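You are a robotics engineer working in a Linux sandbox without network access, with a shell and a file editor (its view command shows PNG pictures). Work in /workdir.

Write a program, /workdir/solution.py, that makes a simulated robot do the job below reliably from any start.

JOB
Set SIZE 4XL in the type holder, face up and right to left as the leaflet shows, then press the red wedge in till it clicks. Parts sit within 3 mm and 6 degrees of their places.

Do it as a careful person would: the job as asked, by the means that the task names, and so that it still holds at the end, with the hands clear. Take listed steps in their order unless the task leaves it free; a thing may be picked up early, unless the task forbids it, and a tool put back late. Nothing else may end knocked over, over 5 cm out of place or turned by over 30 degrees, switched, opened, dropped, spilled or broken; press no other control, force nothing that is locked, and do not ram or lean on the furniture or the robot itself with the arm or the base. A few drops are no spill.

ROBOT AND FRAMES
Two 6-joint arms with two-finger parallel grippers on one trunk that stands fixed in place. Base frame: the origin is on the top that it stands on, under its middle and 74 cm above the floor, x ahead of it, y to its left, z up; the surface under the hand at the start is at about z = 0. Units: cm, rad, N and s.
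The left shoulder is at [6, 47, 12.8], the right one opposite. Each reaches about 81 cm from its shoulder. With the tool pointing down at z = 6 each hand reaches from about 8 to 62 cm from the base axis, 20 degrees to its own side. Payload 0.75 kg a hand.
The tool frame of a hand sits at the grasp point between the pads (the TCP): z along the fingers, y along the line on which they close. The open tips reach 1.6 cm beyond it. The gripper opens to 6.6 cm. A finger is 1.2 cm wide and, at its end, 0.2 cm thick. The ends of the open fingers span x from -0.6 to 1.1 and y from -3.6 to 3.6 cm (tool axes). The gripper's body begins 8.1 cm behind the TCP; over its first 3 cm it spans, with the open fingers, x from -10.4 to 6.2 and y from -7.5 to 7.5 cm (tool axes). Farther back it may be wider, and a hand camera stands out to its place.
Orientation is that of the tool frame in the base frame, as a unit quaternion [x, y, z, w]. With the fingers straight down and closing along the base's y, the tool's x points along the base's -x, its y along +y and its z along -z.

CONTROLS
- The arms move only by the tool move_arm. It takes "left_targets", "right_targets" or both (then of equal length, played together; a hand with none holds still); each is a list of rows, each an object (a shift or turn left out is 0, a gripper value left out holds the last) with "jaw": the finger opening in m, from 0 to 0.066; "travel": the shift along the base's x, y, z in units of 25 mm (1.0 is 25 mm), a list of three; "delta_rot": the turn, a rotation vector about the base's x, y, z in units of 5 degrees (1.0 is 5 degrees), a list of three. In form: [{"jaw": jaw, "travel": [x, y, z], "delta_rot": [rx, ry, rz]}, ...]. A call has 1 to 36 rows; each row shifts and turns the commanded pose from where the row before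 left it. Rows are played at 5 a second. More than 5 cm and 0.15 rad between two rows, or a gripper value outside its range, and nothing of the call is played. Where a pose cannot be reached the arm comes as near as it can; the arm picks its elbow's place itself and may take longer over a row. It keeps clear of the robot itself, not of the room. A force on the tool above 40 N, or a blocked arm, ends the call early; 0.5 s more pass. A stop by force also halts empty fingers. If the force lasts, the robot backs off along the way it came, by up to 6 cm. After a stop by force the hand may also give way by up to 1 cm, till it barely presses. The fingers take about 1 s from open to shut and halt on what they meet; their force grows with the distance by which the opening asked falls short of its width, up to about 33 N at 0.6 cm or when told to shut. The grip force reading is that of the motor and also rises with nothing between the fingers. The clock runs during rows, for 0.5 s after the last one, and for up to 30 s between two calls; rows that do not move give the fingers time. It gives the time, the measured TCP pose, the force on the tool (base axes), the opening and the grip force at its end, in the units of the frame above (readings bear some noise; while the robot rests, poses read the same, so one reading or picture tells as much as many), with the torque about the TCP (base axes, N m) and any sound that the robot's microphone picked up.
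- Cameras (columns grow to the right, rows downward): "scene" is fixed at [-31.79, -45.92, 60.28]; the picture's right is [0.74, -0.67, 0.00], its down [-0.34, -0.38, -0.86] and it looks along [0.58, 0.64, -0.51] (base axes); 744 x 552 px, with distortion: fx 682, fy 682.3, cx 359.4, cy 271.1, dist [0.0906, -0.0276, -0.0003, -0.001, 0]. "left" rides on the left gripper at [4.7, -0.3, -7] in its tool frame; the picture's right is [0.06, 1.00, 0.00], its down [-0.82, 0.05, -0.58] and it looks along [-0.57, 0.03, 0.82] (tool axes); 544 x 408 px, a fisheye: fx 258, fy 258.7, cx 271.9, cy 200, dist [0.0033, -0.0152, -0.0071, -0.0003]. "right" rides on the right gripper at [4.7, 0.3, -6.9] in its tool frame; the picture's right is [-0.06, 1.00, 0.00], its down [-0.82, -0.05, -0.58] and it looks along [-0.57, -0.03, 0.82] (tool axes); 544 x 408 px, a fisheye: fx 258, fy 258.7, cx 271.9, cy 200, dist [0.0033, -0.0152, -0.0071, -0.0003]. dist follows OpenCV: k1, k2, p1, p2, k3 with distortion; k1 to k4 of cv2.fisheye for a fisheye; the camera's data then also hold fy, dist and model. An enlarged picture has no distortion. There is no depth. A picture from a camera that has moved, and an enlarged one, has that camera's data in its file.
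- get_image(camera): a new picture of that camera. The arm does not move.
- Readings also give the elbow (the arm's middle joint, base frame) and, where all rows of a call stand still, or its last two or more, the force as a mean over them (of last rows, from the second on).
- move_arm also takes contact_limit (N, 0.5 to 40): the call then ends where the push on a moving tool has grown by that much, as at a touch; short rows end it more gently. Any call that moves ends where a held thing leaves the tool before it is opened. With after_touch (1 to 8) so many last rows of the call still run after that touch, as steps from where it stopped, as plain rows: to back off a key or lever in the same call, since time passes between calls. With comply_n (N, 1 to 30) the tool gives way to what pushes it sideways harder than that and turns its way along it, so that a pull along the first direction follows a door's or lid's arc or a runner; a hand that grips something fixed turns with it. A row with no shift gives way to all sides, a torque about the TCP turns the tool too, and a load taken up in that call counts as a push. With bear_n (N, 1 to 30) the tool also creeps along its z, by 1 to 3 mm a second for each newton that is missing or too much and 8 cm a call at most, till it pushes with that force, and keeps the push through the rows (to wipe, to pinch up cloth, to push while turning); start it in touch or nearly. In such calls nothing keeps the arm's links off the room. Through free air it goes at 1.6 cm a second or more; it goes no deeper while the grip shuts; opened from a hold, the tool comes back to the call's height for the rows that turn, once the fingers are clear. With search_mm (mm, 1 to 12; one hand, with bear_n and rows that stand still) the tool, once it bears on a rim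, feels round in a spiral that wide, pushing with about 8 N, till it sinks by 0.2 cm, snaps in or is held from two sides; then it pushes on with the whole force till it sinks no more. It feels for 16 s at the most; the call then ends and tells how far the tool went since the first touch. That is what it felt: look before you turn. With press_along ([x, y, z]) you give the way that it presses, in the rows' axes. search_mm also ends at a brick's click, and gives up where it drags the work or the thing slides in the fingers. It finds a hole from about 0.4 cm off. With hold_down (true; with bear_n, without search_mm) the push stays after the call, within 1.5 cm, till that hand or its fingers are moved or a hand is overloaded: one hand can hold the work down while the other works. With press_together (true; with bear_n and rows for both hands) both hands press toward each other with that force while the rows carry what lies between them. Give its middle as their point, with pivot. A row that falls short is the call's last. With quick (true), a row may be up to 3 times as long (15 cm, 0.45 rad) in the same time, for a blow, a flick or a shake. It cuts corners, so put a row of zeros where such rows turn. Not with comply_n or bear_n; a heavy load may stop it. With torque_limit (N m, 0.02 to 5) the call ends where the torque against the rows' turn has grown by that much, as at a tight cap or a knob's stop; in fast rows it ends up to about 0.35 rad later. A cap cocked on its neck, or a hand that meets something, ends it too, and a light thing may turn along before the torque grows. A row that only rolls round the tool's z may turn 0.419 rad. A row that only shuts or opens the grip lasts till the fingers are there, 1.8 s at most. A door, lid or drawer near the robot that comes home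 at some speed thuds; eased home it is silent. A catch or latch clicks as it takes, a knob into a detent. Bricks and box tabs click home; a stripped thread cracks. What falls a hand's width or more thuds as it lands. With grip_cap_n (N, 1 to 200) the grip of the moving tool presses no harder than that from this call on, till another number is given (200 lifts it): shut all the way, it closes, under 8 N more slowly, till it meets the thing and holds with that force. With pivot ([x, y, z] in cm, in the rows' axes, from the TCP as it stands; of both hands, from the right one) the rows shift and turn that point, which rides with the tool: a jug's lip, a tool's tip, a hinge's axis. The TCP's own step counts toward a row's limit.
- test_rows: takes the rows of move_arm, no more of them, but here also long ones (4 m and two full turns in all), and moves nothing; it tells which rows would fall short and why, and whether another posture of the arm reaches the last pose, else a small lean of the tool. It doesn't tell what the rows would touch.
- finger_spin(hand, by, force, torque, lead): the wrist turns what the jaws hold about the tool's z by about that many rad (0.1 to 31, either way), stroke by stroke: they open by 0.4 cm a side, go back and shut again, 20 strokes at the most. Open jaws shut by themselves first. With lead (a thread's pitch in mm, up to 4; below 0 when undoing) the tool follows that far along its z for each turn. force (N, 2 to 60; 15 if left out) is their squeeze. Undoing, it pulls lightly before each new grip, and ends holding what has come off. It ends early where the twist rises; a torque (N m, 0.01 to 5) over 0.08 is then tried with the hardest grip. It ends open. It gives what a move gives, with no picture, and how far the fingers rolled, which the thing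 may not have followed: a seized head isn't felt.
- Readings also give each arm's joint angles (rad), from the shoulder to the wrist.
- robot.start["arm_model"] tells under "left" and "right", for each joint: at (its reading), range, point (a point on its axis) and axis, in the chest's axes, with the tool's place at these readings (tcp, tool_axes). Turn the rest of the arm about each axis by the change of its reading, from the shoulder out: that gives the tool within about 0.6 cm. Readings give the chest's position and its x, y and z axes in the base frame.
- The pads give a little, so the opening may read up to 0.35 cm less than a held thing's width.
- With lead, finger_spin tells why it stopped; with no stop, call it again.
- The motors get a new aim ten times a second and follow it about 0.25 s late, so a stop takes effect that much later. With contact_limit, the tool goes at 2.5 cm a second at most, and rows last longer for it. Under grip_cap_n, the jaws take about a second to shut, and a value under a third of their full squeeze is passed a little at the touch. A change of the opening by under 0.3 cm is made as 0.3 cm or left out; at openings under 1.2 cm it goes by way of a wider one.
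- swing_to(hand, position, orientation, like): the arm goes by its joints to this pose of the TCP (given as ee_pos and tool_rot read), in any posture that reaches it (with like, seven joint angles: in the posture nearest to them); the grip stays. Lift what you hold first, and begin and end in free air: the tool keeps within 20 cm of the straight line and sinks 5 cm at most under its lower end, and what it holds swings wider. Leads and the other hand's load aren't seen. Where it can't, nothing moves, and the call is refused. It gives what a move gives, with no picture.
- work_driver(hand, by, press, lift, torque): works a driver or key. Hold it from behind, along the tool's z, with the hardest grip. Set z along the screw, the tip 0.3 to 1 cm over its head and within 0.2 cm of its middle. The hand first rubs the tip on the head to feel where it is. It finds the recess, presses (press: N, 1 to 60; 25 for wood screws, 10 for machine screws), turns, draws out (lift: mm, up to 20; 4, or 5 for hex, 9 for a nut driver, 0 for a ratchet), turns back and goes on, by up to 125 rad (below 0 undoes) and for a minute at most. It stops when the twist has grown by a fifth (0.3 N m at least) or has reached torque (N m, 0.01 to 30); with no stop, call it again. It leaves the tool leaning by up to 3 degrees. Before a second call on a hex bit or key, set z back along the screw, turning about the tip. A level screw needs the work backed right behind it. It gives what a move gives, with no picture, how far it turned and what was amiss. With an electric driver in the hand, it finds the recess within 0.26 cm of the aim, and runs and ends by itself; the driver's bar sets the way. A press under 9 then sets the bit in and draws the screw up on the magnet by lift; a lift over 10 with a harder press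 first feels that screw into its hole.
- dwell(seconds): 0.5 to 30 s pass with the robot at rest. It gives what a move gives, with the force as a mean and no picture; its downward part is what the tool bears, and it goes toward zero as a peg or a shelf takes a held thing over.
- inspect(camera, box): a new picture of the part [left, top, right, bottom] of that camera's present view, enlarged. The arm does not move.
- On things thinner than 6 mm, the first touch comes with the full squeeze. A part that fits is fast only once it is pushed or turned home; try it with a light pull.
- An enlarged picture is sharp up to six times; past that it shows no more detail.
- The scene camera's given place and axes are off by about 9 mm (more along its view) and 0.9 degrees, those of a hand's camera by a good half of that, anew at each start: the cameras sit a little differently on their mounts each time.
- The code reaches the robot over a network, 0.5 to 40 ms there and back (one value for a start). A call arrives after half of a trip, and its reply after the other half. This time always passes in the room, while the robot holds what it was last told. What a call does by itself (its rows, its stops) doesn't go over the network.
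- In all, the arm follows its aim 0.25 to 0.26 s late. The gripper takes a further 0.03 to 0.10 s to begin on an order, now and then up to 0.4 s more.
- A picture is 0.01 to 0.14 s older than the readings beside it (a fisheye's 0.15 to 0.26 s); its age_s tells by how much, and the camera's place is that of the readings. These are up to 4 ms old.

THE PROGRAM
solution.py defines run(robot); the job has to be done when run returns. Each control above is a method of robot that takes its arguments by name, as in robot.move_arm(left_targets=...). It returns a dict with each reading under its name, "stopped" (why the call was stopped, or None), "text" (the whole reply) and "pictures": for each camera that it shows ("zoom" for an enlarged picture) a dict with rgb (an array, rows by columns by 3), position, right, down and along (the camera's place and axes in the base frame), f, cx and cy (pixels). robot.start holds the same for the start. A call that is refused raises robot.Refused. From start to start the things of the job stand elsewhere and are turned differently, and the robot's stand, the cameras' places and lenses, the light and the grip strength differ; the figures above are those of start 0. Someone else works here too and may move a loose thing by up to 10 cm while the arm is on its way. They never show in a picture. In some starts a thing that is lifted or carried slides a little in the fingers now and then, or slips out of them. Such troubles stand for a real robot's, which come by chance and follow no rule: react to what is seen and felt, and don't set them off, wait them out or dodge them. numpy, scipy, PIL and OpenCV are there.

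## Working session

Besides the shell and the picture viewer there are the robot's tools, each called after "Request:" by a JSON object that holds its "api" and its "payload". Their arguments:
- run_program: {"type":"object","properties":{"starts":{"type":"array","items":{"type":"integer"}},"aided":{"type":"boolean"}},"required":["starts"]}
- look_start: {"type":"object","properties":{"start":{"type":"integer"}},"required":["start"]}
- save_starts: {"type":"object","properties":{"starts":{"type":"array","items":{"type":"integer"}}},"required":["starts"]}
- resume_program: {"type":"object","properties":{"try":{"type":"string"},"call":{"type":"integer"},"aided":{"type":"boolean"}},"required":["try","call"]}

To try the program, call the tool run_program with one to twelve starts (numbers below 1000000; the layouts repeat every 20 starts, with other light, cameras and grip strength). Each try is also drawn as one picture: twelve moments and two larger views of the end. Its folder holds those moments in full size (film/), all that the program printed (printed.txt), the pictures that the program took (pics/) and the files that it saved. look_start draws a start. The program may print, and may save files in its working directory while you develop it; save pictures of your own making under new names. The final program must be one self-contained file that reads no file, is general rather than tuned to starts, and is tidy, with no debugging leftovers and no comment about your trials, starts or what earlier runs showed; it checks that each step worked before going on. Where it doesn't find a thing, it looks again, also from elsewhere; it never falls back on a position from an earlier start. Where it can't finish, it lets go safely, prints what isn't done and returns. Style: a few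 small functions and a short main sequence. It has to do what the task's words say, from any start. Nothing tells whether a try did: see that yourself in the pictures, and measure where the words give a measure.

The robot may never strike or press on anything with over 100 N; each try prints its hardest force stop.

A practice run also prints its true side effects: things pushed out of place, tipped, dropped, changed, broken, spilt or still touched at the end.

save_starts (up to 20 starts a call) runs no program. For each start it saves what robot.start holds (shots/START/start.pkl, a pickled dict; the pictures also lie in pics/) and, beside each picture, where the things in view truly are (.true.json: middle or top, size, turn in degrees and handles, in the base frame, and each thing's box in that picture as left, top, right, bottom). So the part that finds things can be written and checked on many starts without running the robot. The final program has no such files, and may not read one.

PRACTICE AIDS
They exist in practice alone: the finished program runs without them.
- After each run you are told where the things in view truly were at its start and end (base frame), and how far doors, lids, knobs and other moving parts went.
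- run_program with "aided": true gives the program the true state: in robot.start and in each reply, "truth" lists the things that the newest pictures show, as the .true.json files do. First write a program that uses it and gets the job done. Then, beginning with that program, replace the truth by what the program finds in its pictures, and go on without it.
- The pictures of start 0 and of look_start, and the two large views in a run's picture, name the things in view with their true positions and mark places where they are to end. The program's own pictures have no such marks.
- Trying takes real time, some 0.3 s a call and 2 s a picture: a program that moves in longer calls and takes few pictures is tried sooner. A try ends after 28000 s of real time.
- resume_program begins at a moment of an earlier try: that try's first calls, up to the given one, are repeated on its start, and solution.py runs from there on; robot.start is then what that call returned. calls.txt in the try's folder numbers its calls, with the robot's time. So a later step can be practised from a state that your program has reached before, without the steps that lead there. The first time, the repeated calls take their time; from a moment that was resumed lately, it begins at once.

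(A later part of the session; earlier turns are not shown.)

```bash
cd /workdir; cat src/45_spot.py src/50_plan.py
```

```text
# ---------------------------------------------------------------- spotting things in a picture

Blob = collections.namedtuple("Blob", "frame length breadth filled")    # x runs along its length
LOOSE, ASKEW = (1, 1, 1, .06, .06, .1), (1, 1, 1, .15, .15, .15)    # how far a thing may be off a rough pose
LEANS = [lean for angle in (25, -25, 50, -50) for lean in ((angle, 0), (0, angle))]    # of a part propped on something


class TopView:
    """A picture redrawn on a level plane, as greenness, warmth and brightness relative to the table."""
    SCALE = 20    # pixels a cm

    def __init__(self, view, height):
        self.view = view
        sight = view.camera[:3, :3] @ unit(np.r_[np.array(view.shown.shape[::-1]) / 2 - view.centre, view.f])
        distance = (height - view.eye[2]) / min(sight[2], -0.2)
        half = int(min(distance * 400 / view.f, 18) * self.SCALE)
        self.middle = view.eye + sight * distance
        self.origin = self.middle - np.array([half, half, 0]) / self.SCALE
        pixels = view.pixels(self.place(np.dstack(np.mgrid[:2 * half, :2 * half][::-1])))
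        red, green, blue = cv2.split(cv2.GaussianBlur(view.logs, (0, 0), 0.3 * view.f / distance / self.SCALE))
        tints = np.dstack([green - (red + blue) / 2, red - blue, (red + green + blue) / 3])
        table = tints[(tints[..., 0] > 0.1) & (tints[..., 1] < 0.45)]
        tints -= np.median(table, axis=0) if len(table) > 5000 else (0.15, 0.1, 4.6)
        self.green, self.warm, self.bright = cv2.split(sample(tints, pixels))
        self.shown = sample(view.shown, pixels) > 0.99

    def place(self, pixels):
        return self.origin + np.insert(np.array(pixels, float), 2, 0, axis=-1) / self.SCALE

    def mask(self, colour):
        if colour == "stroke":
            disc = cv2.getStructuringElement(cv2.MORPH_ELLIPSE, (13, 13))
            return (cv2.morphologyEx(self.bright, cv2.MORPH_TOPHAT, disc) > 0.4) & (self.green > -0.25)
        green, warm, bright = self.green, self.warm, self.bright
        return {"table": (np.abs(green) < 0.075) & (np.abs(warm) < 0.3),
                "grey": (green < -0.08) & (green > -0.24) & (warm < 0.22) & (bright > -0.35),
                "red": (green < -0.3) & (warm > 0.3),
                "brass": (green > -0.03) & (warm > 0.55) | (green > -0.07) & (bright > 0.38)}[colour]

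    def share(self, colour, points):
        """The share of some points that show in a colour."""
        sights = points - self.view.eye
        places = self.view.eye + sights * (self.origin[2] - self.view.eye[2]) / sights[:, 2:]
        return sample(self.mask(colour).astype(np.float32), (places - self.origin)[None, :, :2] * self.SCALE).mean()

    def blobs(self, colour):
        speck = cv2.getStructuringElement(cv2.MORPH_ELLIPSE, (9, 9)) if colour == "brass" else np.ones((3, 3))
        mask = cv2.morphologyEx((self.mask(colour) & self.shown).astype(np.uint8), cv2.MORPH_OPEN, speck)
        if colour in ("stroke", "red"):
            mask = cv2.morphologyEx(mask, cv2.MORPH_CLOSE, np.ones((3, 3) if colour == "stroke" else (25, 25)))
        for contour in cv2.findContours(mask, cv2.RETR_LIST, cv2.CHAIN_APPROX_NONE)[0]:
            centre, size, angle = cv2.minAreaRect(contour)
            if min(size) > 1 and cv2.contourArea(contour, True) < 0:
                yield Blob(pose(self.place(centre)) @ turned(z=angle + 90 * (size[1] > size[0])),
                           (max(size) + 1) / self.SCALE, (min(size) + 1) / self.SCALE,
                           cv2.contourArea(contour) / np.prod(size))


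def colour_of(name):
    return {"blank": "grey", "wedge": "red"}.get(name, "brass")


def match_glyphs(view, faces):
    """For each letter, the best score and the part's pose among rough poses of a face's middle."""
    grid = np.dstack([*(np.mgrid[:40, :40] - 19.5) / 16, np.zeros((40, 40))])
    sharpness = view.f / np.linalg.norm(faces[0][:3, 3] - view.eye) / 16
    yellow = cv2.GaussianBlur(view.rgb @ np.float32([0.5, 0.5, -0.3]), (0, 0), 0.4 * sharpness)
    patches = sample(yellow, view.pixels(np.concatenate([carry(face, grid) for face in faces])))
    for name in GLYPHS:
        margin = int(16 - 8 * WIDTH[name])
        template = cv2.resize(glyph_picture(name).astype(np.float32), (32, 32), interpolation=cv2.INTER_AREA)
        template = cv2.GaussianBlur(template, (3, 3), 0.6)[2:-2, margin:-margin]
        scores = cv2.matchTemplate(patches[:, margin:-margin], template, cv2.TM_CCOEFF_NORMED)
        scores[np.arange(len(scores)) % 40 > 12] = 0
        _, score, _, (column, row) = cv2.minMaxLoc(scores)
        yield score, name, faces[row // 40] @ pose(((row % 40 - 6) / 16, (column - 4) / 16, -FACE))


def spot_letters(top):
    """Name and rough pose of each standing letter."""
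    for blob in top.blobs("stroke"):
        if 1.0 < blob.length < 2.2:
            step = 0.07 * np.linalg.norm(blob.frame[:3, 3] - top.view.eye)
            faces = [face @ turned(z=yaw) for face in in_depth(top.view, blob.frame, (0, 0, 0), 2.5 * step, step)
                     for yaw in range(0, 360, 8)]
            score, name, frame = max(match_glyphs(top.view, faces), key=lambda result: result[0])
            if score > 0.8:
                yield name, frame


def spot_blocks(top, colour, letters):
    """Patches of a colour that have a part's size and are neither a standing letter nor the wedge's knob."""
    others = [carry(frame, middle(name)) for name, frame in letters]
    others += [blob.frame[:3, 3] for blob in top.blobs("red") if colour == "grey"]
    for blob in top.blobs(colour):
        cm = top.view.f / np.linalg.norm(blob.frame[:3, 3] - top.view.eye)
        taken = any(np.linalg.norm(top.view.pixels(other) - top.view.pixels(blob.frame[:3, 3])) < 1.3 * cm
                    for other in others)
        shaped = blob.filled > 0.7 or colour == "red"
        if 1.3 < blob.length < 4.2 and 0.55 < blob.breadth < 3.2 and shaped and not taken:
            yield blob


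def oddness(colour, blob):
    """How unlike a part's upper side a patch is."""
    sides = {"grey": [(1.85, 1), (2, 1.8)], "red": [(2.3, 2)], "brass": [(2.1, 1.8), (2.1, 1.2)]}[colour]
    return min(np.hypot(blob.length - length, blob.breadth - breadth) for length, breadth in sides) \
        + (0 if colour == "red" else 3 * (1 - blob.filled))


def fit_part(view, name, guesses, reach, doubt=LOOSE):
    return register(view, guesses, functools.partial(part_outline, name), doubt, reach)


def refit_part(view, name, frame, reach):
    """The match of a part that is up to reach off a pose. The search goes on while the match is poor."""
    best = fit_part(view, name, in_depth(view, frame, middle(name), reach, 0.35), reach)
    if best.share < 0.85:
        aside = [pose(view.camera[:3, :2] @ shift * reach) for shift in itertools.product((-0.6, 0, 0.6), repeat=2)]
        guesses = [swivelled(name, guess, z=yaw) for shift in aside for yaw in (-3, 3)
                   for guess in in_depth(view, shift @ frame, middle(name), 0.85 * reach, 0.4)]
        best = best_of(best, fit_part(view, name, guesses, 0.36 * reach))
    if best.share < 0.85:
        guesses = [swivelled(name, guess, x=x, y=y) for x, y in itertools.product((-4, 0, 4), repeat=2)
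                   for guess in in_depth(view, best.frame, middle(name), 0.6, 0.3)]
        best = best_of(best, fit_part(view, name, guesses, 0.3))
    return best


def widths(view, plane):
    """How wide a red or brass part is at each 0.01 cm of its height, drawn on the y-z plane of a pose."""
    z, y = np.mgrid[-100:330, -125:125] / 100
    warmth = sample(view.logs[..., 0] - view.logs[..., 2], view.pixels(carry(plane, np.dstack([0 * y, y, z]))))
    return (warmth > 0.55 * np.median(warmth[180:260, 95:155]) + 0.45 * np.percentile(warmth, 20)).sum(axis=1) / 100


def extent(view, plane, length, breadth):
    """The measured length of a bright rectangle that lies along the x of a pose."""
    x, y = np.meshgrid(np.arange(-150, 151) / 200 * length, np.linspace(-0.3, 0.3, 15) * breadth)
    steps = np.gradient(sample(view.logs, view.pixels(carry(plane, np.dstack([x, y, 0 * x])))).mean(axis=(0, 2)))
    return (215 + np.argmin(steps[215:]) - np.argmax(steps[:85])) / 200 * length


def glyph_share(view, name, part):
    """How well a letter's face alone agrees with a picture."""
    guesses = in_depth(view, part, (0, 0, FACE), 0.6, 0.15)
    return register(view, guesses, lambda eye: glyph_edges(name), (1, 1, 1, .03, .03, .1), 0.15).share


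def orient(view, name, part):
    """A part's pose, the right way round among those in which its body fills about the same space."""
    x, y, z = unit(carry(inverse(part), view.eye))
    facing = swivelled(name, part, z=90 * round(np.degrees(np.arctan2(y, x)) / 90))
    if name == "wedge" and tilt(part) < 30:    # it tapers toward the foot, which shows from two of its sides
        profile = widths(view, facing @ pose((DEPTH / 2, 0, 0)))
        foot = min(np.argmax(profile > 1), 300)
        taper = profile[foot + 80] - profile[foot + 15]
        telling = max(abs(x), abs(y)) > 0.17 and -0.05 < taper < 0.35
        return swivelled(name, part, z=90) if telling and (taper > 0.13) != (abs(x) > abs(y)) else part
    if name == "blank" and abs(part[2, 1]) < 0.5:    # its upper side is longer when it lies on its back
        part = min((swivelled(name, part, y=angle) for angle in range(0, 360, 90)), key=tilt)
        top = part @ pose((0, 0, SHOULDER[name]))
        aspect = extent(view, top, DEPTH, WIDTH[name]) / extent(view, top @ turned(z=90), WIDTH[name], DEPTH)
        return swivelled(name, part, y=90) if aspect > 2.1 else part
    if name not in GLYPHS:
        other = swivelled(name, part, y=90) if name == "blank" else swivelled(name, part, z=90)
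        return best_of(*(fit_part(view, name, [guess], 0.1) for guess in (part, other))).frame
    if 30 < tilt(part) < 150 and z < 0.5:    # the raised letter is narrower than the foot
        profile = widths(view, facing)
        ends = np.flatnonzero(profile > 0.15)
        upended = len(ends) > 100 and profile[ends[5:17]].mean() < profile[ends[-17:-5]].mean()
        return swivelled(name, part, x=180) if upended else part
    if name in EITHER_WAY:
        return part
    return max(part, swivelled(name, part, z=180), key=functools.partial(glyph_share, view, name))


def fit_block(view, name, blob, leans):
    """The best match of a part, standing or toppled, to a patch of its colour that leans by one of some angles."""
    matches = []
    for (x, y), rest in itertools.product(leans, RESTS):
        lying = pose((0, 0, -half_height(name, rest))) @ rest @ pose(-middle(name))
        guesses = [top @ turned(x=x, y=y) @ turned(z=yaw) @ lying
                   for top in in_depth(view, blob.frame, (0, 0, 0), 2.4, 0.8)
                   for yaw in range(0, 360, 10 if name == "wedge" else 90)]
        matches.append(fit_part(view, name, guesses, 0.9 if name == "wedge" else 0.4, ASKEW))
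        if name not in GLYPHS and matches[0].share > {"blank": 0.85, "wedge": 0.65}[name]:
            break
    best = max(matches, key=lambda match: match.share + match.merit / 300 + 0.05 * (match is matches[0]))
    return refit_part(view, name, best.frame, 0.75)


def fit_leaning(view, name, part):
    """The best match of a letter that has been read as if it stood straight."""
    faces = in_depth(view, part @ pose((0, 0, FACE)), (0, 0, 0), 4, 0.4)
    matches = (fit_part(view, name, [face @ turned(x=x, y=y) @ pose((0, 0, -FACE)) for face in faces], 0.3, ASKEW)
               for x, y in LEANS)
    return refit_part(view, name, best_of(*matches).frame, 0.75)


def convincing(top, name, match):
    """Whether a match is good enough. A plain block is easily mistaken, the more so if it does not stand."""
    if name == "wedge" or tilt(match.frame) < 30:
        return match.share > (0.65 if name == "wedge" else 0.79)
    half = np.array([DEPTH, WIDTH[name], SHOULDER[name]]) / 2
    up = match.frame[2, :3] * (1, 1, match.frame[2, 2] < 0)
    upper_side = np.where(np.abs(up) == np.abs(up).max(), half * np.sign(up), box(-half / 2, half / 2)) + middle(name)
    return match.share > 0.85 and top.share(colour_of(name), carry(match.frame, upper_side)) > 0.4


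def recognise(top, name, letters):
    """The pose of a part in a close picture in which these letters stand, or None."""
    blobs = sorted(spot_blocks(top, colour_of(name), [letter for letter in letters if letter[0] != name]),
                   key=lambda blob: np.linalg.norm(blob.frame[:3, 3] - top.middle))
    read = [frame for letter, frame in letters if letter == name]
    for matches in ((refit_part(top.view, name, frame, 0.75) for frame in read),
                    (fit_leaning(top.view, name, frame) for frame in read),
                    (fit_block(top.view, name, blob, [(0, 0)]) for blob in blobs),
                    (fit_block(top.view, name, blob, LEANS) for blob in blobs[:1])):
        matches = [match for match in matches if convincing(top, name, match)]
        if matches:
            return max(matches, key=lambda match: match.share).frame
    return None


def spot_holder(top):
    """Matches of the holder, found by the red patch at its left end."""
    for blob in top.blobs("red"):
        if 1.4 < blob.length < 3 and 0.5 < blob.breadth < 1.5:
            guesses = [patch @ turned(z=yaw + side) @ pose((0, -6.14, -RIM)) for side in (0, 180) for yaw in (-4, 0, 4)
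                       for patch in in_depth(top.view, pose(-3 * unit(blob.frame[:3, 3] - top.view.eye)) @ blob.frame,
                                             (0, 0, 0), 2.4, 0.8)]
            yield register(top.view, guesses, holder_outline, LOOSE, 0.5)


def refit_holder(view, frame, row):
    """The match of the holder when it is a few cm and degrees off a pose."""
    outline = functools.partial(holder_outline, row=row)
    guesses = [guess @ turned(z=yaw) for x in (-2, 0, 2) for y in np.arange(-2.4, 2.5, 1.2) for yaw in (-4, 0, 4)
               for guess in in_depth(view, frame @ pose((x, y, 0)), (0, 0, RIM), 1.6, 0.8)]
    best = register(view, guesses, outline, LOOSE, 1.5)
    for x, pitch in 2 * [(0, 0), (0.7, 0), (-0.7, 0), (0, 3), (0, -3)]:    # it has many edges that look alike
        heading = pose(turn=(0, 0, offset(frame, best.frame)[5])) @ frame @ turned(x=pitch)
        rim = pose(carry(best.frame, (x, 0, RIM)), heading[:3, :3])
        guesses = [rim @ pose((0, y, z - RIM)) for y in np.arange(-0.9, 1, 0.3) for z in (-0.5, 0, 0.5)]
        best = max(best, register(view, guesses, outline, LOOSE, 0.2), key=lambda match: match.share)
        if best.share > 0.92:
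            break
    return best


def spot_in_slot(view, holder, name, short):
    """The match, by its top, of a part that stands in the slot up to so far short of its seat."""
    def outline(eye):
        edges = part_outline(name, eye)
        return edges[edges[:, 0, 2] > SHOULDER[name] + (0.01 if name in GLYPHS else -0.01)]

    guesses = [holder @ pose((x, y, 0)) @ seat(name) for x in (-0.1, 0, 0.1) for y in np.arange(-0.3, short, 0.1)]
< truncated lines 260-353 >
... 5, 50, .4, .4, .4]) > 1:
            ahead = [pose((max(0, 16 - frame[0, 3]), 0, 0)) @ frame for frame in (start, end)]
            for stop in [start, *ahead, end]:
                far = np.linalg.norm(offset(hand.tool, stop) / [1, 1, 1, .1, .1, .1]) > 2
                if far and hand.arm.posture(hand.as_read(stop), 0) is not None:
                    hand.move(stop)
        hand.move(tool)

    def viewpoints(self, hand, point, distance):
        """The tool poses from which a hand's camera looks down on a point, each with a measure of awkwardness."""
        for lean, yaw in itertools.product((0, 15, -15, 28), range(-180, 180, 30)):
            sight = pose(point) @ turned(z=yaw) @ turned(y=-lean) @ DOWN @ turned(y=-12)
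            tool = sight @ pose((0, 0, -distance)) @ turned(y=12) @ pose(-hand.lens[:3, 3])
            if self.room(tool) > 1 and reaches(hand, tool):
                yield abs(lean) / 5 + abs(hand.arm.posture(hand.as_read(tool))[5] - hand.joints[5]), tool

    def look(self, point, distance, radius, hands=None):
        """Take a picture of a point from above, best with the first or the nearer hand. Returns hand and view."""
        hands = hands or sorted(self.hands, key=lambda hand: -hand.sign * point[1])
        options = [(effort + 5 * rank, hand, tool) for rank, hand in enumerate(hands)
                   for effort, tool in self.viewpoints(hand, point, distance)]
        if not options:
            return None, None
        _, hand, tool = min(options, key=lambda option: option[0])
        self.travel(hand, tool)
        return hand, hand.picture(point, radius)

    def survey(self, cell, hands=None):
        """Look over a stretch of the table and note what it shows. Returns the new leads."""
        hand, view = self.look((cell[0], cell[1], 2), 30, 13.5, hands)
        if view is None:
            return []
        top = TopView(view, 2.3)
        if self.holder is None:
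            match = max(spot_holder(top), key=lambda match: match.share, default=None)
            self.holder = hand.level(match.frame) if match and match.share > 0.7 else None
        self.chart(view)
        letters = list(spot_letters(top))
        leads = [Lead(name, carry(frame, (0, 0, FACE)), 0) for name, frame in letters]
        leads += [Lead(colour, blob.frame[:3, 3], 0.1 + oddness(colour, blob))
                  for colour in ("grey", "red", "brass") for blob in spot_blocks(top, colour, letters)]
        self.leads += leads
        return leads

    def chart(self, view):
        """Note where a picture shows bare table."""
        ground = TopView(view, 0)
        grid = np.dstack(np.mgrid[:80, :120]) + self.CORNER
        pixels = (grid - ground.origin[:2]) * ground.SCALE
        shown, bare = (sample(cv2.blur(mask.astype(np.float32), (20, 20)), pixels)
                       for mask in (ground.shown, ground.mask("table")))
        self.bare[shown > 0.99] = bare[shown > 0.99] > 0.7
        self.gaps = cv2.distanceTransform(self.bare, cv2.DIST_L2, 5)

    def printed(self, lead):
        """Whether a lead lies on the label or the leaflet, or is off the bench."""
        on_label = lead.kind in GLYPHS and lead.point[2] < 1.5 and self.over_label(lead.point)
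        return on_label or carry(inverse(self.holder), lead.point)[0] > 19 or abs(lead.point[1]) > 44

    def failures(self, point):
        """How often the present part has been tried for round a point."""
        return sum(np.linalg.norm((point - place)[:2]) < 3.5 for _, place in self.tried)

    def distrust(self, lead):
        lookalike = self.over_holder(lead.point, 3) if lead.kind in ("grey", "red") else self.over_label(lead.point)
        return lead.oddness + self.failures(lead.point) + lookalike

    def find(self, name):
        """Follow up the leads to a part, then search the table anew. Returns the hand that sees it and its pose."""
        own = [lead for lead in self.leads[::-1] if lead.kind == name and not self.printed(lead)]
        last = own[0].point[:2] if own else np.array(CELLS[0])
        cells = sorted(CELLS, key=lambda cell: np.linalg.norm(cell - last))
        rounds = itertools.chain([own or self.leads[::-1]], map(self.survey, [last] + cells + cells[::-1]))
        for count, leads in enumerate(rounds):
            tried = []
            for lead in sorted(leads, key=self.distrust):
                fresh = all(np.linalg.norm((lead.point - point)[:2]) > 3 for point in tried)
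                likely = lead.kind in (name, colour_of(name)) and lead.oddness < (1.2 if count <= len(cells) else 3)
                if likely and fresh and not self.printed(lead) and len(tried) < 4:
                    tried.append(lead.point)
                    hand, part = self.examine(name, lead.point)
                    if part is not None:
                        return hand, part
        raise Missing("it is nowhere to be seen")

    def look_for(self, name, point, hands):
        """Look closely for a part round a point. Returns the hand that looked and the part's pose or None."""
        point = np.array([point[0], point[1], 6.7 if self.over_holder(point) else 2.3])
        hand, view = self.look(point, 18, 6, hands)
        if view is None:
            return None, None
        if name in LOOKALIKES and self.over_holder(point, 7):
            holder = refit_holder(hand.picture(carry(self.holder, (0, 0, RIM)), 8.5), self.holder, self.row)
            if name == "blank" and (inside := spot_in_slot(view, holder.frame, name, 4.5)).share > 0.85:
                return hand, inside.frame
            for piece in LOOKALIKES[name] if holder.share > 0.6 else ():
                view.hide(carry(holder.frame, piece))
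        top = TopView(view, point[2])
        letters = list(spot_letters(top))
        part = recognise(top, name, letters)
        self.neighbours = [(other, refit_part(view, other, frame, 0.75).frame) for other, frame in letters
                           if part is not None and other != name and np.linalg.norm((frame - part)[:2, 3]) < 5]
        return hand, part

    def examine(self, name, point, hands=None):
        """Like look_for, but makes sure of what shows only at the picture's edge, and of the way round it is."""
        hand, part = self.look_for(name, point, hands)
        if part is not None and np.linalg.norm((carry(part, middle(name)) - point)[:2]) > 4:
            hand, part = self.look_for(name, carry(part, middle(name)), hands)
        if part is not None:
            part = laid_flat(name, orient(close_up(hand, name, part, 0.3), name, part))
            self.note(name, part)
        return hand, part

    def over_holder(self, point, margin=0):
        return (np.abs(carry(inverse(self.holder), point)[:2]) - margin < (2, 6.9)).all()

    def over_label(self, point):
        return (np.abs(carry(inverse(self.holder), point)[:2] - (10.5, 0)) < (4, 8)).all()

    def note(self, name, part):
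        self.leads = [lead for lead in self.leads if lead.kind != name] + [Lead(name, carry(part, middle(name)), -1)]


# ---------------------------------------------------------------- choosing grips

Grip = collections.namedtuple("Grip", "hand held steps effort")    # held: the part's pose in the tool frame
BITE = 0.7    # how far the fingertips reach down a part's sides
SLACK = 0.9    # by how much the open fingers are wider than the part
SLANTS = [turned(x=10), turned(x=-10), turned(y=10), turned(y=-10)]    # a part rights itself from these


def holds(name, part):
    """The ways to hold a part as it stands or lies, each with the tool's lean and a measure of awkwardness."""
    for across, angle, flip in itertools.product(range(3), range(-180, 180, 10), (1, -1)):
        turn = (np.eye(4), turned(z=90), turned(y=90))[across] @ turned(x=angle) @ turned(z=90 * flip) @ DOWN
        lean = tilt(part @ turn @ DOWN)
        camera_low = (part @ turn)[2, 0] < -0.1
        if abs((part @ turn)[2, 1]) > 0.5 or lean > (36 if tilt(part) < 30 or camera_low else 57):
            continue
        if tilt(part) < 30:    # the fingers must not overhang the side that will meet the row
            flare = np.tan(np.radians(angle) + np.arctan(0.194 if flip > 0 else 0.335))
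            overhang = 0.5 / np.cos(np.radians(angle)) + BITE * flare - WIDTH[name] / 2
            free = across or name == ROW[0]
            tip = (0, 0 if free else np.clip(overhang, 0, WIDTH[name] / 2), SHOULDER[name] - BITE)
        else:
            half, centre = half_height(name, part), corners(name).mean(axis=0) if across == 2 else middle(name)
            tip = centre + part[2, :3] * max(half - BITE, 0.25 + 0.5 * np.sin(np.radians(lean)) - half)
        effort = lean / 30 + 0.2 * ((part @ turn)[2, 0] > 0.1) + 0.3 * across
        yield inverse(pose(tip) @ turn @ pose((0, 0, -TIP))), effort


def thickness(name, held):
    """A part's size between the pads."""
    return np.ptp(corners(name), axis=0)[np.argmax(np.abs(held[1, :3]))]


def crowding(bench, tool, width):
    """How deep the open fingers reach into one of the part's neighbours, with a margin."""
    points = np.concatenate([finger_corners(side, width, length)[4:] * (x, 1, 1)
                             for side in (1, -1) for length in (0, 0.6, 1.2, 1.8, 2.6) for x in (0, 1)])
    return max([0] + [(corners(name)[-1] + 0.25 - np.abs(carry(inverse(frame) @ tool, points))).min(axis=1).max()
                      for name, frame in bench.neighbours])


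def rests(name, held):
    """The ways in which a held part can be put on the table, most upright first, as poses over the origin."""
    for rest in RESTS[:1] + SLANTS + RESTS[1:]:
        part = pose((0, 0, half_height(name, rest))) @ rest @ pose(-middle(name))
        if carry(part @ inverse(held), BODY)[:, 2].min() > 1.2:
            yield part


def steps_left(bench, hand, name, held, spare=1):
    """0 if a part can be set from this hold, else how many times at least it has to be put down."""
    tool = inverse(held)
    lean = np.degrees(np.arctan2(tool[1, 2], -tool[2, 2]))    # toward the row's start
    seated = bench.holder @ seat(name) @ tool
    slack = 8 * (1 - spare)
    least, most = {ROW[0]: (-31, 31), "wedge": (-11, 11)}.get(name, (-31, 21))
    if abs(tool[0, 1]) > 0.95 and least - slack < lean < most + slack:
        if bench.room(seated, at_holder=True) > -slack / 10 and reaches(hand, seated, spare):
            return 0
    return 1 + min((tilt(part) / 90 for part in rests(name, held)), default=3)


def grips(bench, name, part, hands, spare=1):
    """The ways to hold a part, best first, whether or not they can be reached where it is."""
    options = []
    for hand, (held, effort) in itertools.product(hands, holds(name, part)):
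        steps = steps_left(bench, hand, name, held, spare)
        steps += 1.5 * (steps > 0 and hand is bench.cramped)
        inward = held[0, 1] * seat(name)[1, 3] < 0    # the camera would not be over the slot's nearer end
        options.append(Grip(hand, held, steps, effort + inward * (0.5 if name == "wedge" else 0.15)))
    return sorted(options, key=lambda grip: (grip.steps, grip.effort))


def likeness(grip, other):
    """How likely it is that what has hindered one grip will hinder another."""
    same_sides = abs(grip.held[1, :3] @ other.held[1, :3]) > 0.9
    return 2 * same_sides + (grip.hand is other.hand and np.allclose(grip.held, other.held, atol=0.3))


def choose_grip(bench, name, part, hands):
    """The best grip that can be reached, and the part's pose that it refers to."""
    def cost(option):
        grip, twin = option
        room = bench.room(raised(twin, -lowest * (lowest < 0.9)) @ inverse(grip.held), in_slot)
        failures = sum(likeness(old, grip) for old, _ in bench.tried)
        crowded = crowding(bench, twin @ inverse(grip.held), thickness(name, grip.held) + SLACK)
        return 5 * grip.steps + grip.effort + failures + 12 * max(0, -room) + 25 * crowded

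    lowest = carry(part, corners(name))[:, 2].min()
    in_slot = bench.over_holder(part[:3, 3])
    twins = [part]
    if name == "blank" and tilt(part) > 60:    # either end of it may go up
        twins.append(swivelled(name, part, x=180))
    elif name in EITHER_WAY:
        twins = [twin for twin in (part, swivelled(name, part, z=180)) if not in_slot or twin[1, 1] > -0.5]
    for grip, twin in sorted(((grip, twin) for twin in twins for grip in grips(bench, name, twin, hands)), key=cost):
        if reaches(grip.hand, twin @ inverse(grip.held)):
            return grip, twin
    raise Trouble("it is out of reach")


def surely_reaches(bench, hand, tool, spare):
    """Whether a hand has room at a pose, and still has if that turns out a little off."""
    wrist = carry(tool, (0, 0, -19))
    forearm = wrist + np.outer((0.1, 0.2, 0.3), (6 - wrist[0], 47 * hand.sign - wrist[1], 30))
    shifts = spare * np.array([(1, 0, 0), (-1, 0, 0), (0, 1, 0), (0, -1, 0)])
    roomy = off_mast(forearm).min() > 9 + spare and all(bench.room(pose(shift) @ tool) > 0 for shift in shifts)
    return roomy and reaches(hand, tool, spare)


def placings(bench, hand, rest, spare):
    """The poses on bare table in which a hand can leave its part resting on a given side, handiest first."""
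    def effort(spot):
        return np.linalg.norm(spot[:2] - hand.tool[:2, 3]) - 4 * min(bench.gaps[bench.cells(spot)], 8)

    for spot in sorted((np.array([x, y, 0]) for x in range(12, 46, 2) for y in range(-38, 40, 2)), key=effort):
        free = bench.gaps[bench.cells(spot)] > 2.2 + spare and np.linalg.norm(spot - SHOULDERS, axis=1).min() > 26
        for yaw in range(0, 360, 20) if free and not bench.failures(spot) else ():
            part = pose(spot) @ turned(z=yaw) @ rest
            if surely_reaches(bench, hand, part @ inverse(hand.held), spare - 0.6):
                yield part


def rests_toward(bench, hand, name, steps):
    """The poses on bare table for the held part from which it can be taken with at most so many steps left."""
    for spare, rest in itertools.product((1.8, 1.1), rests(name, hand.held)):
        following = [grip for grip in grips(bench, name, rest, bench.hands, spare) if grip.steps < steps + 0.3][:12]
        for part in placings(bench, hand, rest, spare) if following else ():
            if any(surely_reaches(bench, grip.hand, part @ inverse(grip.held), spare) for grip in following):
                yield part


def choose_rest(bench, hand, name, steps):
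    """Where to put the held part down: for a better grip, else for the other hand, else anywhere."""
    for part in rests_toward(bench, hand, name, steps - 1):
        return part
    bench.cramped = hand
    anywhere = (part for rest in rests(name, hand.held) for part in placings(bench, hand, rest, 0.8))
    for part in itertools.chain(rests_toward(bench, hand, name, max(steps, 2)), anywhere):
        return part
    raise Trouble("there is no room to put it down")
```

```bash
cd /workdir; cat src/60_work.py
```

```text
# ---------------------------------------------------------------- taking and putting down

OPEN = DEPTH + SLACK


def measure(hand, name, part, reach):
    """A part's match in a close picture, given that it is up to reach off a pose."""
    match = refit_part(close_up(hand, name, part, reach), name, part, reach)
    if match.share < 0.58:
        raise Trouble("it is not where it was")
    return match


def squared(name, held):
    """A part's pose in the tool frame, as the closed pads leave it: centred and flat between them."""
    across = np.argmax(np.abs(held[1, :3]))
    axis = held[:3, across] * np.sign(held[1, across])
    held = pose(held[:3, 3], pose(turn=np.cross(axis, (0, 1, 0)))[:3, :3] @ held[:3, :3])
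    return pose((0, -carry(held, corners(name))[:, 1].mean(), 0)) @ held


def pinched(name, held):
    """Whether the pads have a part between them."""
    pad, ends = carry(inverse(held), (0, 0, TIP - 0.2)), corners(name)[[0, -1]]
    return np.linalg.norm(pad - np.clip(pad, *ends)) < 0.45


def misfit(hand, name, held):
    """By how much the closed pads are not as far apart as the sides of a part."""
    return abs(hand.width + 0.12 - thickness(name, held))


def fit_held(view, name, tool, held):
    """The match of a part between the pads, where it may have slid or swivelled from a pose in the tool frame."""
    across = np.abs(held[1, :3])
    doubt = np.r_[0.3 - 0.29 * across, 0.006 + 0.06 * across]
    best = fit_part(view, name, [tool @ squared(name, held)], 0, doubt)
    for angles, reach, enough in ((range(-9, 10, 9), 0.5, 0.78), (range(-45, 46, 9), 1.3, 0.62)):
        if best.share < enough:
            guesses = [tool @ squared(name, inverse(tool) @ guess) for angle in angles
                       for guess in in_depth(view, tool @ turned(y=angle) @ held, middle(name), reach, 0.24)]
            match = fit_part(view, name, guesses, (0, reach), doubt)
            if match.merit > best.merit + 4 and pinched(name, inverse(tool) @ match.frame):
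                best = match
    return best


def measure_held(hand, name):
    """Find how the part sits in the fingers now. Returns the picture."""
    view = close_up(hand, name, hand.tool @ hand.held, 0.5)
    match = fit_held(view, name, hand.tool, hand.held)
    if match.share < 0.45:
        raise Trouble("it does not show in the fingers")
    hand.held = inverse(hand.tool) @ match.frame
    return view


def check_hold(bench, hand, name):
    """Make sure of the way round that the held part is. Returns how many times it has to be put down."""
    view = measure_held(hand, name)
    old = hand.held  # DEBUG
    if name == "blank":    # it is only a little higher than deep
        hand.held = min(hand.held, swivelled(name, hand.held, y=90), key=functools.partial(misfit, hand, name))
    elif not steps_left(bench, hand, name, hand.held, spare=0.4):
        hand.held = inverse(hand.tool) @ orient(view, name, hand.tool @ hand.held)
    print('\nFLIPPED' * (not np.allclose(old, hand.held, atol=.3)), end='')  # DEBUG
    return max(steps_left(bench, hand, name, hand.held, spare=0.4), misfit(hand, name, hand.held) > 0.3)


def measure_resting(hand, name, part, reach):
    """Measure a part that rests on something. One that stands also shows which way is up."""
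    part, share, _ = measure(hand, name, part, reach)
    return hand.level(part) if tilt(part) < 30 and share > 0.72 else laid_flat(name, part)


def over(name, part, grip, height):
    """The tool pose of a grip, raised till the fingertips are so high over the part."""
    grasp = part @ inverse(grip.held)
    return raised(grasp, carry(part, corners(name))[:, 2].max() + height - carry(grasp, (0, 0, TIP))[2])


def draw_near(bench, name, part, grip):
    """Go to a few cm over a part. Returns its pose as seen from there."""
    bench.travel(grip.hand, over(name, part, grip, 3))
    return measure_resting(grip.hand, name, part, 2.5)


def aim(name, part, grip):
    """Bring the open fingers to rest just over a part. Returns its pose."""
    grip.hand.jaw(thickness(name, grip.held) + SLACK)
    for leniency in (1, 1, 1.2, 1.4, 1.6, 1.8):
        grip.hand.settle(over(name, part, grip, 0.9), 0.14)
        part = measure_resting(grip.hand, name, part, 0.5)
        miss = offset(grip.hand.tool, over(name, part, grip, 0.9))
        if (np.abs(miss) / leniency < (.2, .2, .35, .09, .09, .09)).all():
            return part
    raise Trouble("the fingers could not be brought over it")


def grasp(name, part, grip):
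    """Lower the fingers round a part, close them and lift it."""
    hand, tool = grip.hand, part @ inverse(grip.held)
    hand.move(tool, pace=0.4)
    if hand.tool[2, 3] - tool[2, 3] > 0.5:
        raise Trouble("the fingers did not get down to it")
    part = measure(hand, name, part, 0.4).frame
    miss = offset(hand.tool, part @ inverse(grip.held))
    print(' miss', miss[:3], end='')  # DEBUG
    if abs(miss[2]) > 0.3:
        hand.shift((0, 0, max(miss[2], miss[2] / 2)), pace=0.2)
    held = inverse(hand.tool) @ part
    hand.jaw(0)
    if misfit(hand, name, grip.held) > 0.3:
        raise Trouble("the fingers did not close on it as they should")
    hand.held = held
    hand.shift((0, 0, 3), pace=0.7)


def pick(bench, name):
    """Find a part and take it. Returns the hand that holds it."""
    hand, part = bench.find(name)
    grip, part = choose_grip(bench, name, part, bench.hands)
    if grip.hand is not hand:
        hand, seen = grip.hand, bench.examine(name, part[:3, 3], [grip.hand])[1]
        grip, part = choose_grip(bench, name, part if seen is None else seen, [hand])
    hand.jaw(thickness(name, grip.held) + 2.4)    # wide enough not to hide it
    if name == "wedge" and tilt(part) < 30:    # which way round it stands shows only from the side
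        part = draw_near(bench, name, part, grip)
        grip, part = choose_grip(bench, name, orient(close_up(hand, name, part, 0), name, part), [hand])
    bench.tried.append((grip, part[:3, 3]))
    grasp(name, aim(name, draw_near(bench, name, part, grip), grip), grip)
    return hand


def release(bench, hand, name):
    bench.note(name, hand.tool @ hand.held)
    bench.tried, hand.held = [], None
    hand.jaw(hand.width + 1.5)
    hand.shift((0, 0, 3.5), pace=0.6)


def put_down(bench, hand, name, steps):
    """Stand or lay the held part on bare table, where it can be taken in a grip with fewer steps left."""
    bench.survey(choose_rest(bench, hand, name, steps)[:2, 3], [hand])
    part = choose_rest(bench, hand, name, steps)
    bench.tried.append((Grip(hand, hand.held, steps, 0), part[:3, 3]))
    bench.travel(hand, raised(part, 6) @ inverse(hand.held))
    with contextlib.suppress(Trouble):
        measure_held(hand, name)
    hand.move(raised(part, 2.2) @ inverse(hand.held), pace=1)
    hand.bear_down(3)
    release(bench, hand, name)


# ---------------------------------------------------------------- setting the row

HOVER = 2.7    # a height over the seat that is clear of the row


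def holder_view(bench, hand, along, radius):
    view = hand.picture(carry(bench.holder, (0, along, RIM)), radius)
    if hand.held is not None:
        view.hide(carry(hand.tool @ hand.held, corners(ROW[len(bench.row)])))
    return view


def sight_holder(bench, hand, view):
    """Find the holder anew, as a hand sees it from where it is. Returns its pose in that view."""
    match = refit_holder(view, bench.holder, bench.row)
    print(f" H{match.share:.2f}", end="")  # DEBUG
    if match.share < 0.75:
        raise Trouble("the holder does not show clearly")
    bench.holder = hand.level(match.frame)
    return match.frame


def sight_slot(bench, hand, along):
    """Refine the holder's pose from close by, where only its place across the slot shows well."""
    def refit(frame):
        guesses = [frame @ pose((x, 0, 0)) for x in np.arange(-1.2, 1.3, 0.08)]
        outline = functools.partial(holder_outline, row=bench.row)
        return register(view, guesses, outline, (.3, .003, .15, .0003, .015, .03), 0)

    view = holder_view(bench, hand, along, 6)
    match = refit(bench.holder)
    if match.share < 0.6:    # it may be nearer or farther than it seemed from afar
        other = max(map(refit, in_depth(view, match.frame, (0, along, RIM), 0.8, 0.25)), key=lambda match: match.share)
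        match = other if other.share > match.share + 0.13 else match
    if match.share < 0.4:
        raise Trouble("the slot does not show clearly")
    print(f' s{match.share * 100:.0f}', end='')  # DEBUG
    bench.holder = match.frame


def held_miss(bench, hand, place):
    """How far the held part is past a pose in the holder's frame."""
    return offset(place, inverse(bench.holder) @ hand.tool @ hand.held)


def bring(bench, hand, place, pace):
    hand.move(bench.holder @ place @ inverse(hand.held), pace)


def rise(bench, hand, entry):
    hand.shift((0, 0, HOVER - held_miss(bench, hand, entry)[2]), pace=0.6)


def line_up(bench, hand, name, entry):
    """Bring the held part to rest just over the slot. Returns False if something is in its way."""
    bring(bench, hand, raised(entry, HOVER + 0.8), 1.5)
    sight_slot(bench, hand, entry[1, 3])
    measure_held(hand, name)
    for attempt in range(6):
        hand.settle(bench.holder @ raised(entry, HOVER) @ inverse(hand.held), (.2, .07, .25))
        bring(bench, hand, raised(entry, 1.4), 0.25)
        if held_miss(bench, hand, entry)[2] > 1.85:
            return False
        sight_slot(bench, hand, entry[1, 3])
        measure_held(hand, name)
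        miss = held_miss(bench, hand, raised(entry, 1.4))
        print('', miss[:3], end='')  # DEBUG
        if (np.abs(miss) < np.array([.11, .3, .5, .06, .035, .04]) * (1 + attempt // 3)).all():
            return True
        rise(bench, hand, entry)
    raise Trouble("it could not be lined up with the slot")


def sink(bench, hand, name, force):
    """Set the held part on the slot's floor, feeling for the slot if it is on the rim. Returns whether it is down."""
    hand.bear_down(force)
    if not hand.clicked and held_miss(bench, hand, seat(name))[2] > 0.4:
        print(' rim', held_miss(bench, hand, seat(name))[:3], end='')  # DEBUG
        hand.feel_for_hole()
        hand.bear_down(force)
    print(' down', held_miss(bench, hand, seat(name))[:3], end='')  # DEBUG
    return hand.clicked or held_miss(bench, hand, seat(name))[2] < 0.45


def slide_past(bench, hand, name, past):
    """Slide the held part along the slot, aiming so far past its seat."""
    way = past - held_miss(bench, hand, seat(name))[1]
    if way * past > 0:
        hand.shift(bench.holder[:3, 1] * way + (0, 0, 0.05), pace=0.15)
    print(' slid', held_miss(bench, hand, seat(name))[:3], end='')  # DEBUG


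def lower(bench, hand, name):
    """Lower the held part into the slot and seat it: a type against the row, the wedge against the slot's end."""
    _, short, height = held_miss(bench, hand, seat(name))[:3]
    if name != "wedge":
        hand.shift((0, 0, 0.2 - height), pace=0.25)
    elif short > 0.15:    # the wedge has no room beside its seat
        slide_past(bench, hand, name, -0.05)
    if not sink(bench, hand, name, 4):
        return False
    slide_past(bench, hand, name, 0.25 if name == "wedge" else -0.12)
    return sink(bench, hand, name, 3)


def sight_end(bench, hand, name):
    """Carry the held part over the holder and find that, from where one of its ends shows beside the fingers."""
    tool = bench.holder @ raised(seat(name), 7) @ inverse(hand.held)
    lens = inverse(bench.holder) @ tool @ pose(hand.lens[:3, 3])
    end = 7 * np.sign(lens[1, 0])
    way = end - (lens[1, 3] + (4 - lens[2, 3]) * lens[1, 2] / lens[2, 2])
    stops = (pose(bench.holder[:3, 1] * way * share) @ tool for share in (1, 0.7, 0.4))
    bench.travel(hand, next((stop for stop in stops if reaches(hand, stop, 0.3)), tool))
    sight_holder(bench, hand, holder_view(bench, hand, end / 2, 10))


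def insert(bench, hand, name):
    sight_end(bench, hand, name)
    short = max([0] + [place[1, 3] - seat(other)[1, 3] for other, place in zip(ROW, bench.row)][-1:])
    hand.clicked = False
    for gap in (0, 0.5) if name == "wedge" else (0.8, 1.2):
        entry = pose((0, short + gap, 0)) @ seat(name)
        if line_up(bench, hand, name, entry) and lower(bench, hand, name):
            return
        rise(bench, hand, entry)
    raise Trouble("it would not go into the slot")


def press_knob(bench, hand):
    """Press on the wedge's knob with the closed fingertips."""
    knob = carry(bench.holder @ seat("wedge"), (0, 0, KNOB))
    tool = pose(knob, hand.tool[:3, :3]) @ pose((0, 0, -TIP))
    hand.move(raised(tool, 2), pace=0.6)
    hand.jaw(0)
    hand.settle(raised(tool, 1), 0.15)
    hand.bear_down(3)
    hand.press(25)
    hand.shift((0, 0, 3), pace=0.6)
    hand.jaw(OPEN)


def press_home(bench, hand):
    """Press the wedge straight in and let go. If that takes more force than the grip bears, press on its knob."""
    hand.press(17)
    print(' pressed', hand.clicked, held_miss(bench, hand, seat("wedge"))[:3], end='')  # DEBUG
    release(bench, hand, "wedge")
    if not hand.clicked:
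        press_knob(bench, hand)
    if not hand.clicked:
        raise Trouble("it did not click")
    bench.locked = True


def look_at_row(bench, hands, seen):
    """Look at the holder from above and add the parts that stand in it as they should to those seen."""
    hand, view = bench.look(carry(bench.holder, (0, 0, FLOOR + FACE)), 17, 9.5, hands)
    if view is not None:
        holder = sight_holder(bench, hand, view)
        for name in ROW[:len(bench.row)]:
            place = None if name in seen else spot_set_part(view, holder, name)
            if place is not None:
                seen[name] = place


def check_row(bench, hand):
    """Cut the row back to the parts that are seen in their places, by one hand or the other."""
    names = ROW[:len(bench.row)]
    seen = {"blank": seat("blank")} if "blank" in names[:-1] else {}    # it hardly shows between two letters
    for hands in ([hand, bench.other(hand)], [bench.other(hand)]):
        if len(seen) < len(names):
            with contextlib.suppress(Trouble):
                look_at_row(bench, hands, seen)
    print('')  # DEBUG
    bench.row = [seen[name] for name in itertools.takewhile(seen.__contains__, names)]
    bench.strays = [name for name in names[len(bench.row):] if name in seen]


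def set_part(bench, name):
    """Bring a part to its seat, or to a place on the table where no single grip leads there."""
    hand = bench.holding() or pick(bench, name)
    steps = check_hold(bench, hand, name)
    print('\n' + name, hand.side, 'steps', steps, 'tip', carry(inverse(hand.held), (0, 0, TIP)), 'z', inverse(hand.held)[:3, 2], 'cam', hand.held[0, 1].round(), end='')  # DEBUG
    if steps or bench.strays:
        put_down(bench, hand, name, max(steps, 1))
        bench.strays = bench.strays[:-1]
        print(' put down')  # DEBUG
        return
    insert(bench, hand, name)
    if name == "wedge":
        press_home(bench, hand)
    else:
        release(bench, hand, name)
    bench.row.append(seat(name))
    check_row(bench, hand)


def recover(bench, name):
    """After a mishap: rise clear, and note where a part that has slipped out will have come down."""
    for hand in bench.hands:
        with contextlib.suppress(Trouble):
            if hand.held is not None:
                hand.jaw(0)
                if hand.width < 0.4:
                    bench.note(name, hand.tool @ hand.held)
                    hand.held = None
            if hand.held is None:
                hand.jaw(max(hand.width, OPEN))
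            hand.shift((0, 0, np.clip(CRUISE - hand.tool[2, 3], 0, 4)), pace=0.7)


# ---------------------------------------------------------------- the job

TRIES = 25    # for each part


def get_ready(bench):
    """Calibrate the cameras and look over the whole table."""
    for hand in bench.hands:
        bench.park(hand)
    for hand in bench.hands:
        calibrate(hand)
        hand.jaw(6.6)
    for cell in itertools.chain(CELLS, itertools.takewhile(lambda _: bench.holder is None, np.add(CELLS, 5))):
        bench.survey(cell)
    if bench.holder is None:
        raise Trouble("the holder was not found")


def set_row(bench):
    """Set one part after the other, till the wedge has locked the row."""
    tries = collections.Counter()
    while not bench.locked:
        name = (bench.strays or [ROW[len(bench.row)]])[-1]
        tries[name] += 1
        hand = bench.holding()
        if tries[name] > TRIES + 3 * bool(hand):
            raise Trouble(f"too many tries with {name}")
        try:
            if hand and (tries[name] % 4 == 0 or tries[name] > TRIES):    # this hold leads nowhere
                put_down(bench, hand, name, 1)
            else:
                set_part(bench, name)
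        except (Trouble, ValueError, cv2.error) as trouble:
            print(f"{name}: {trouble}")
            tries[name] += TRIES // 4 * isinstance(trouble, Missing)
            recover(bench, name)


def run(robot):
    bench = Bench(robot)
    try:
        get_ready(bench)
        set_row(bench)
    except Trouble as trouble:
        print(f"Stopped: {trouble}")
    for hand in bench.hands:
        with contextlib.suppress(Trouble):
            bench.park(hand)
    missing = ROW[len(bench.row):]
    print(f"Not seen in place: {', '.join(missing)}" if missing else "The row is set and the wedge has clicked.")
```

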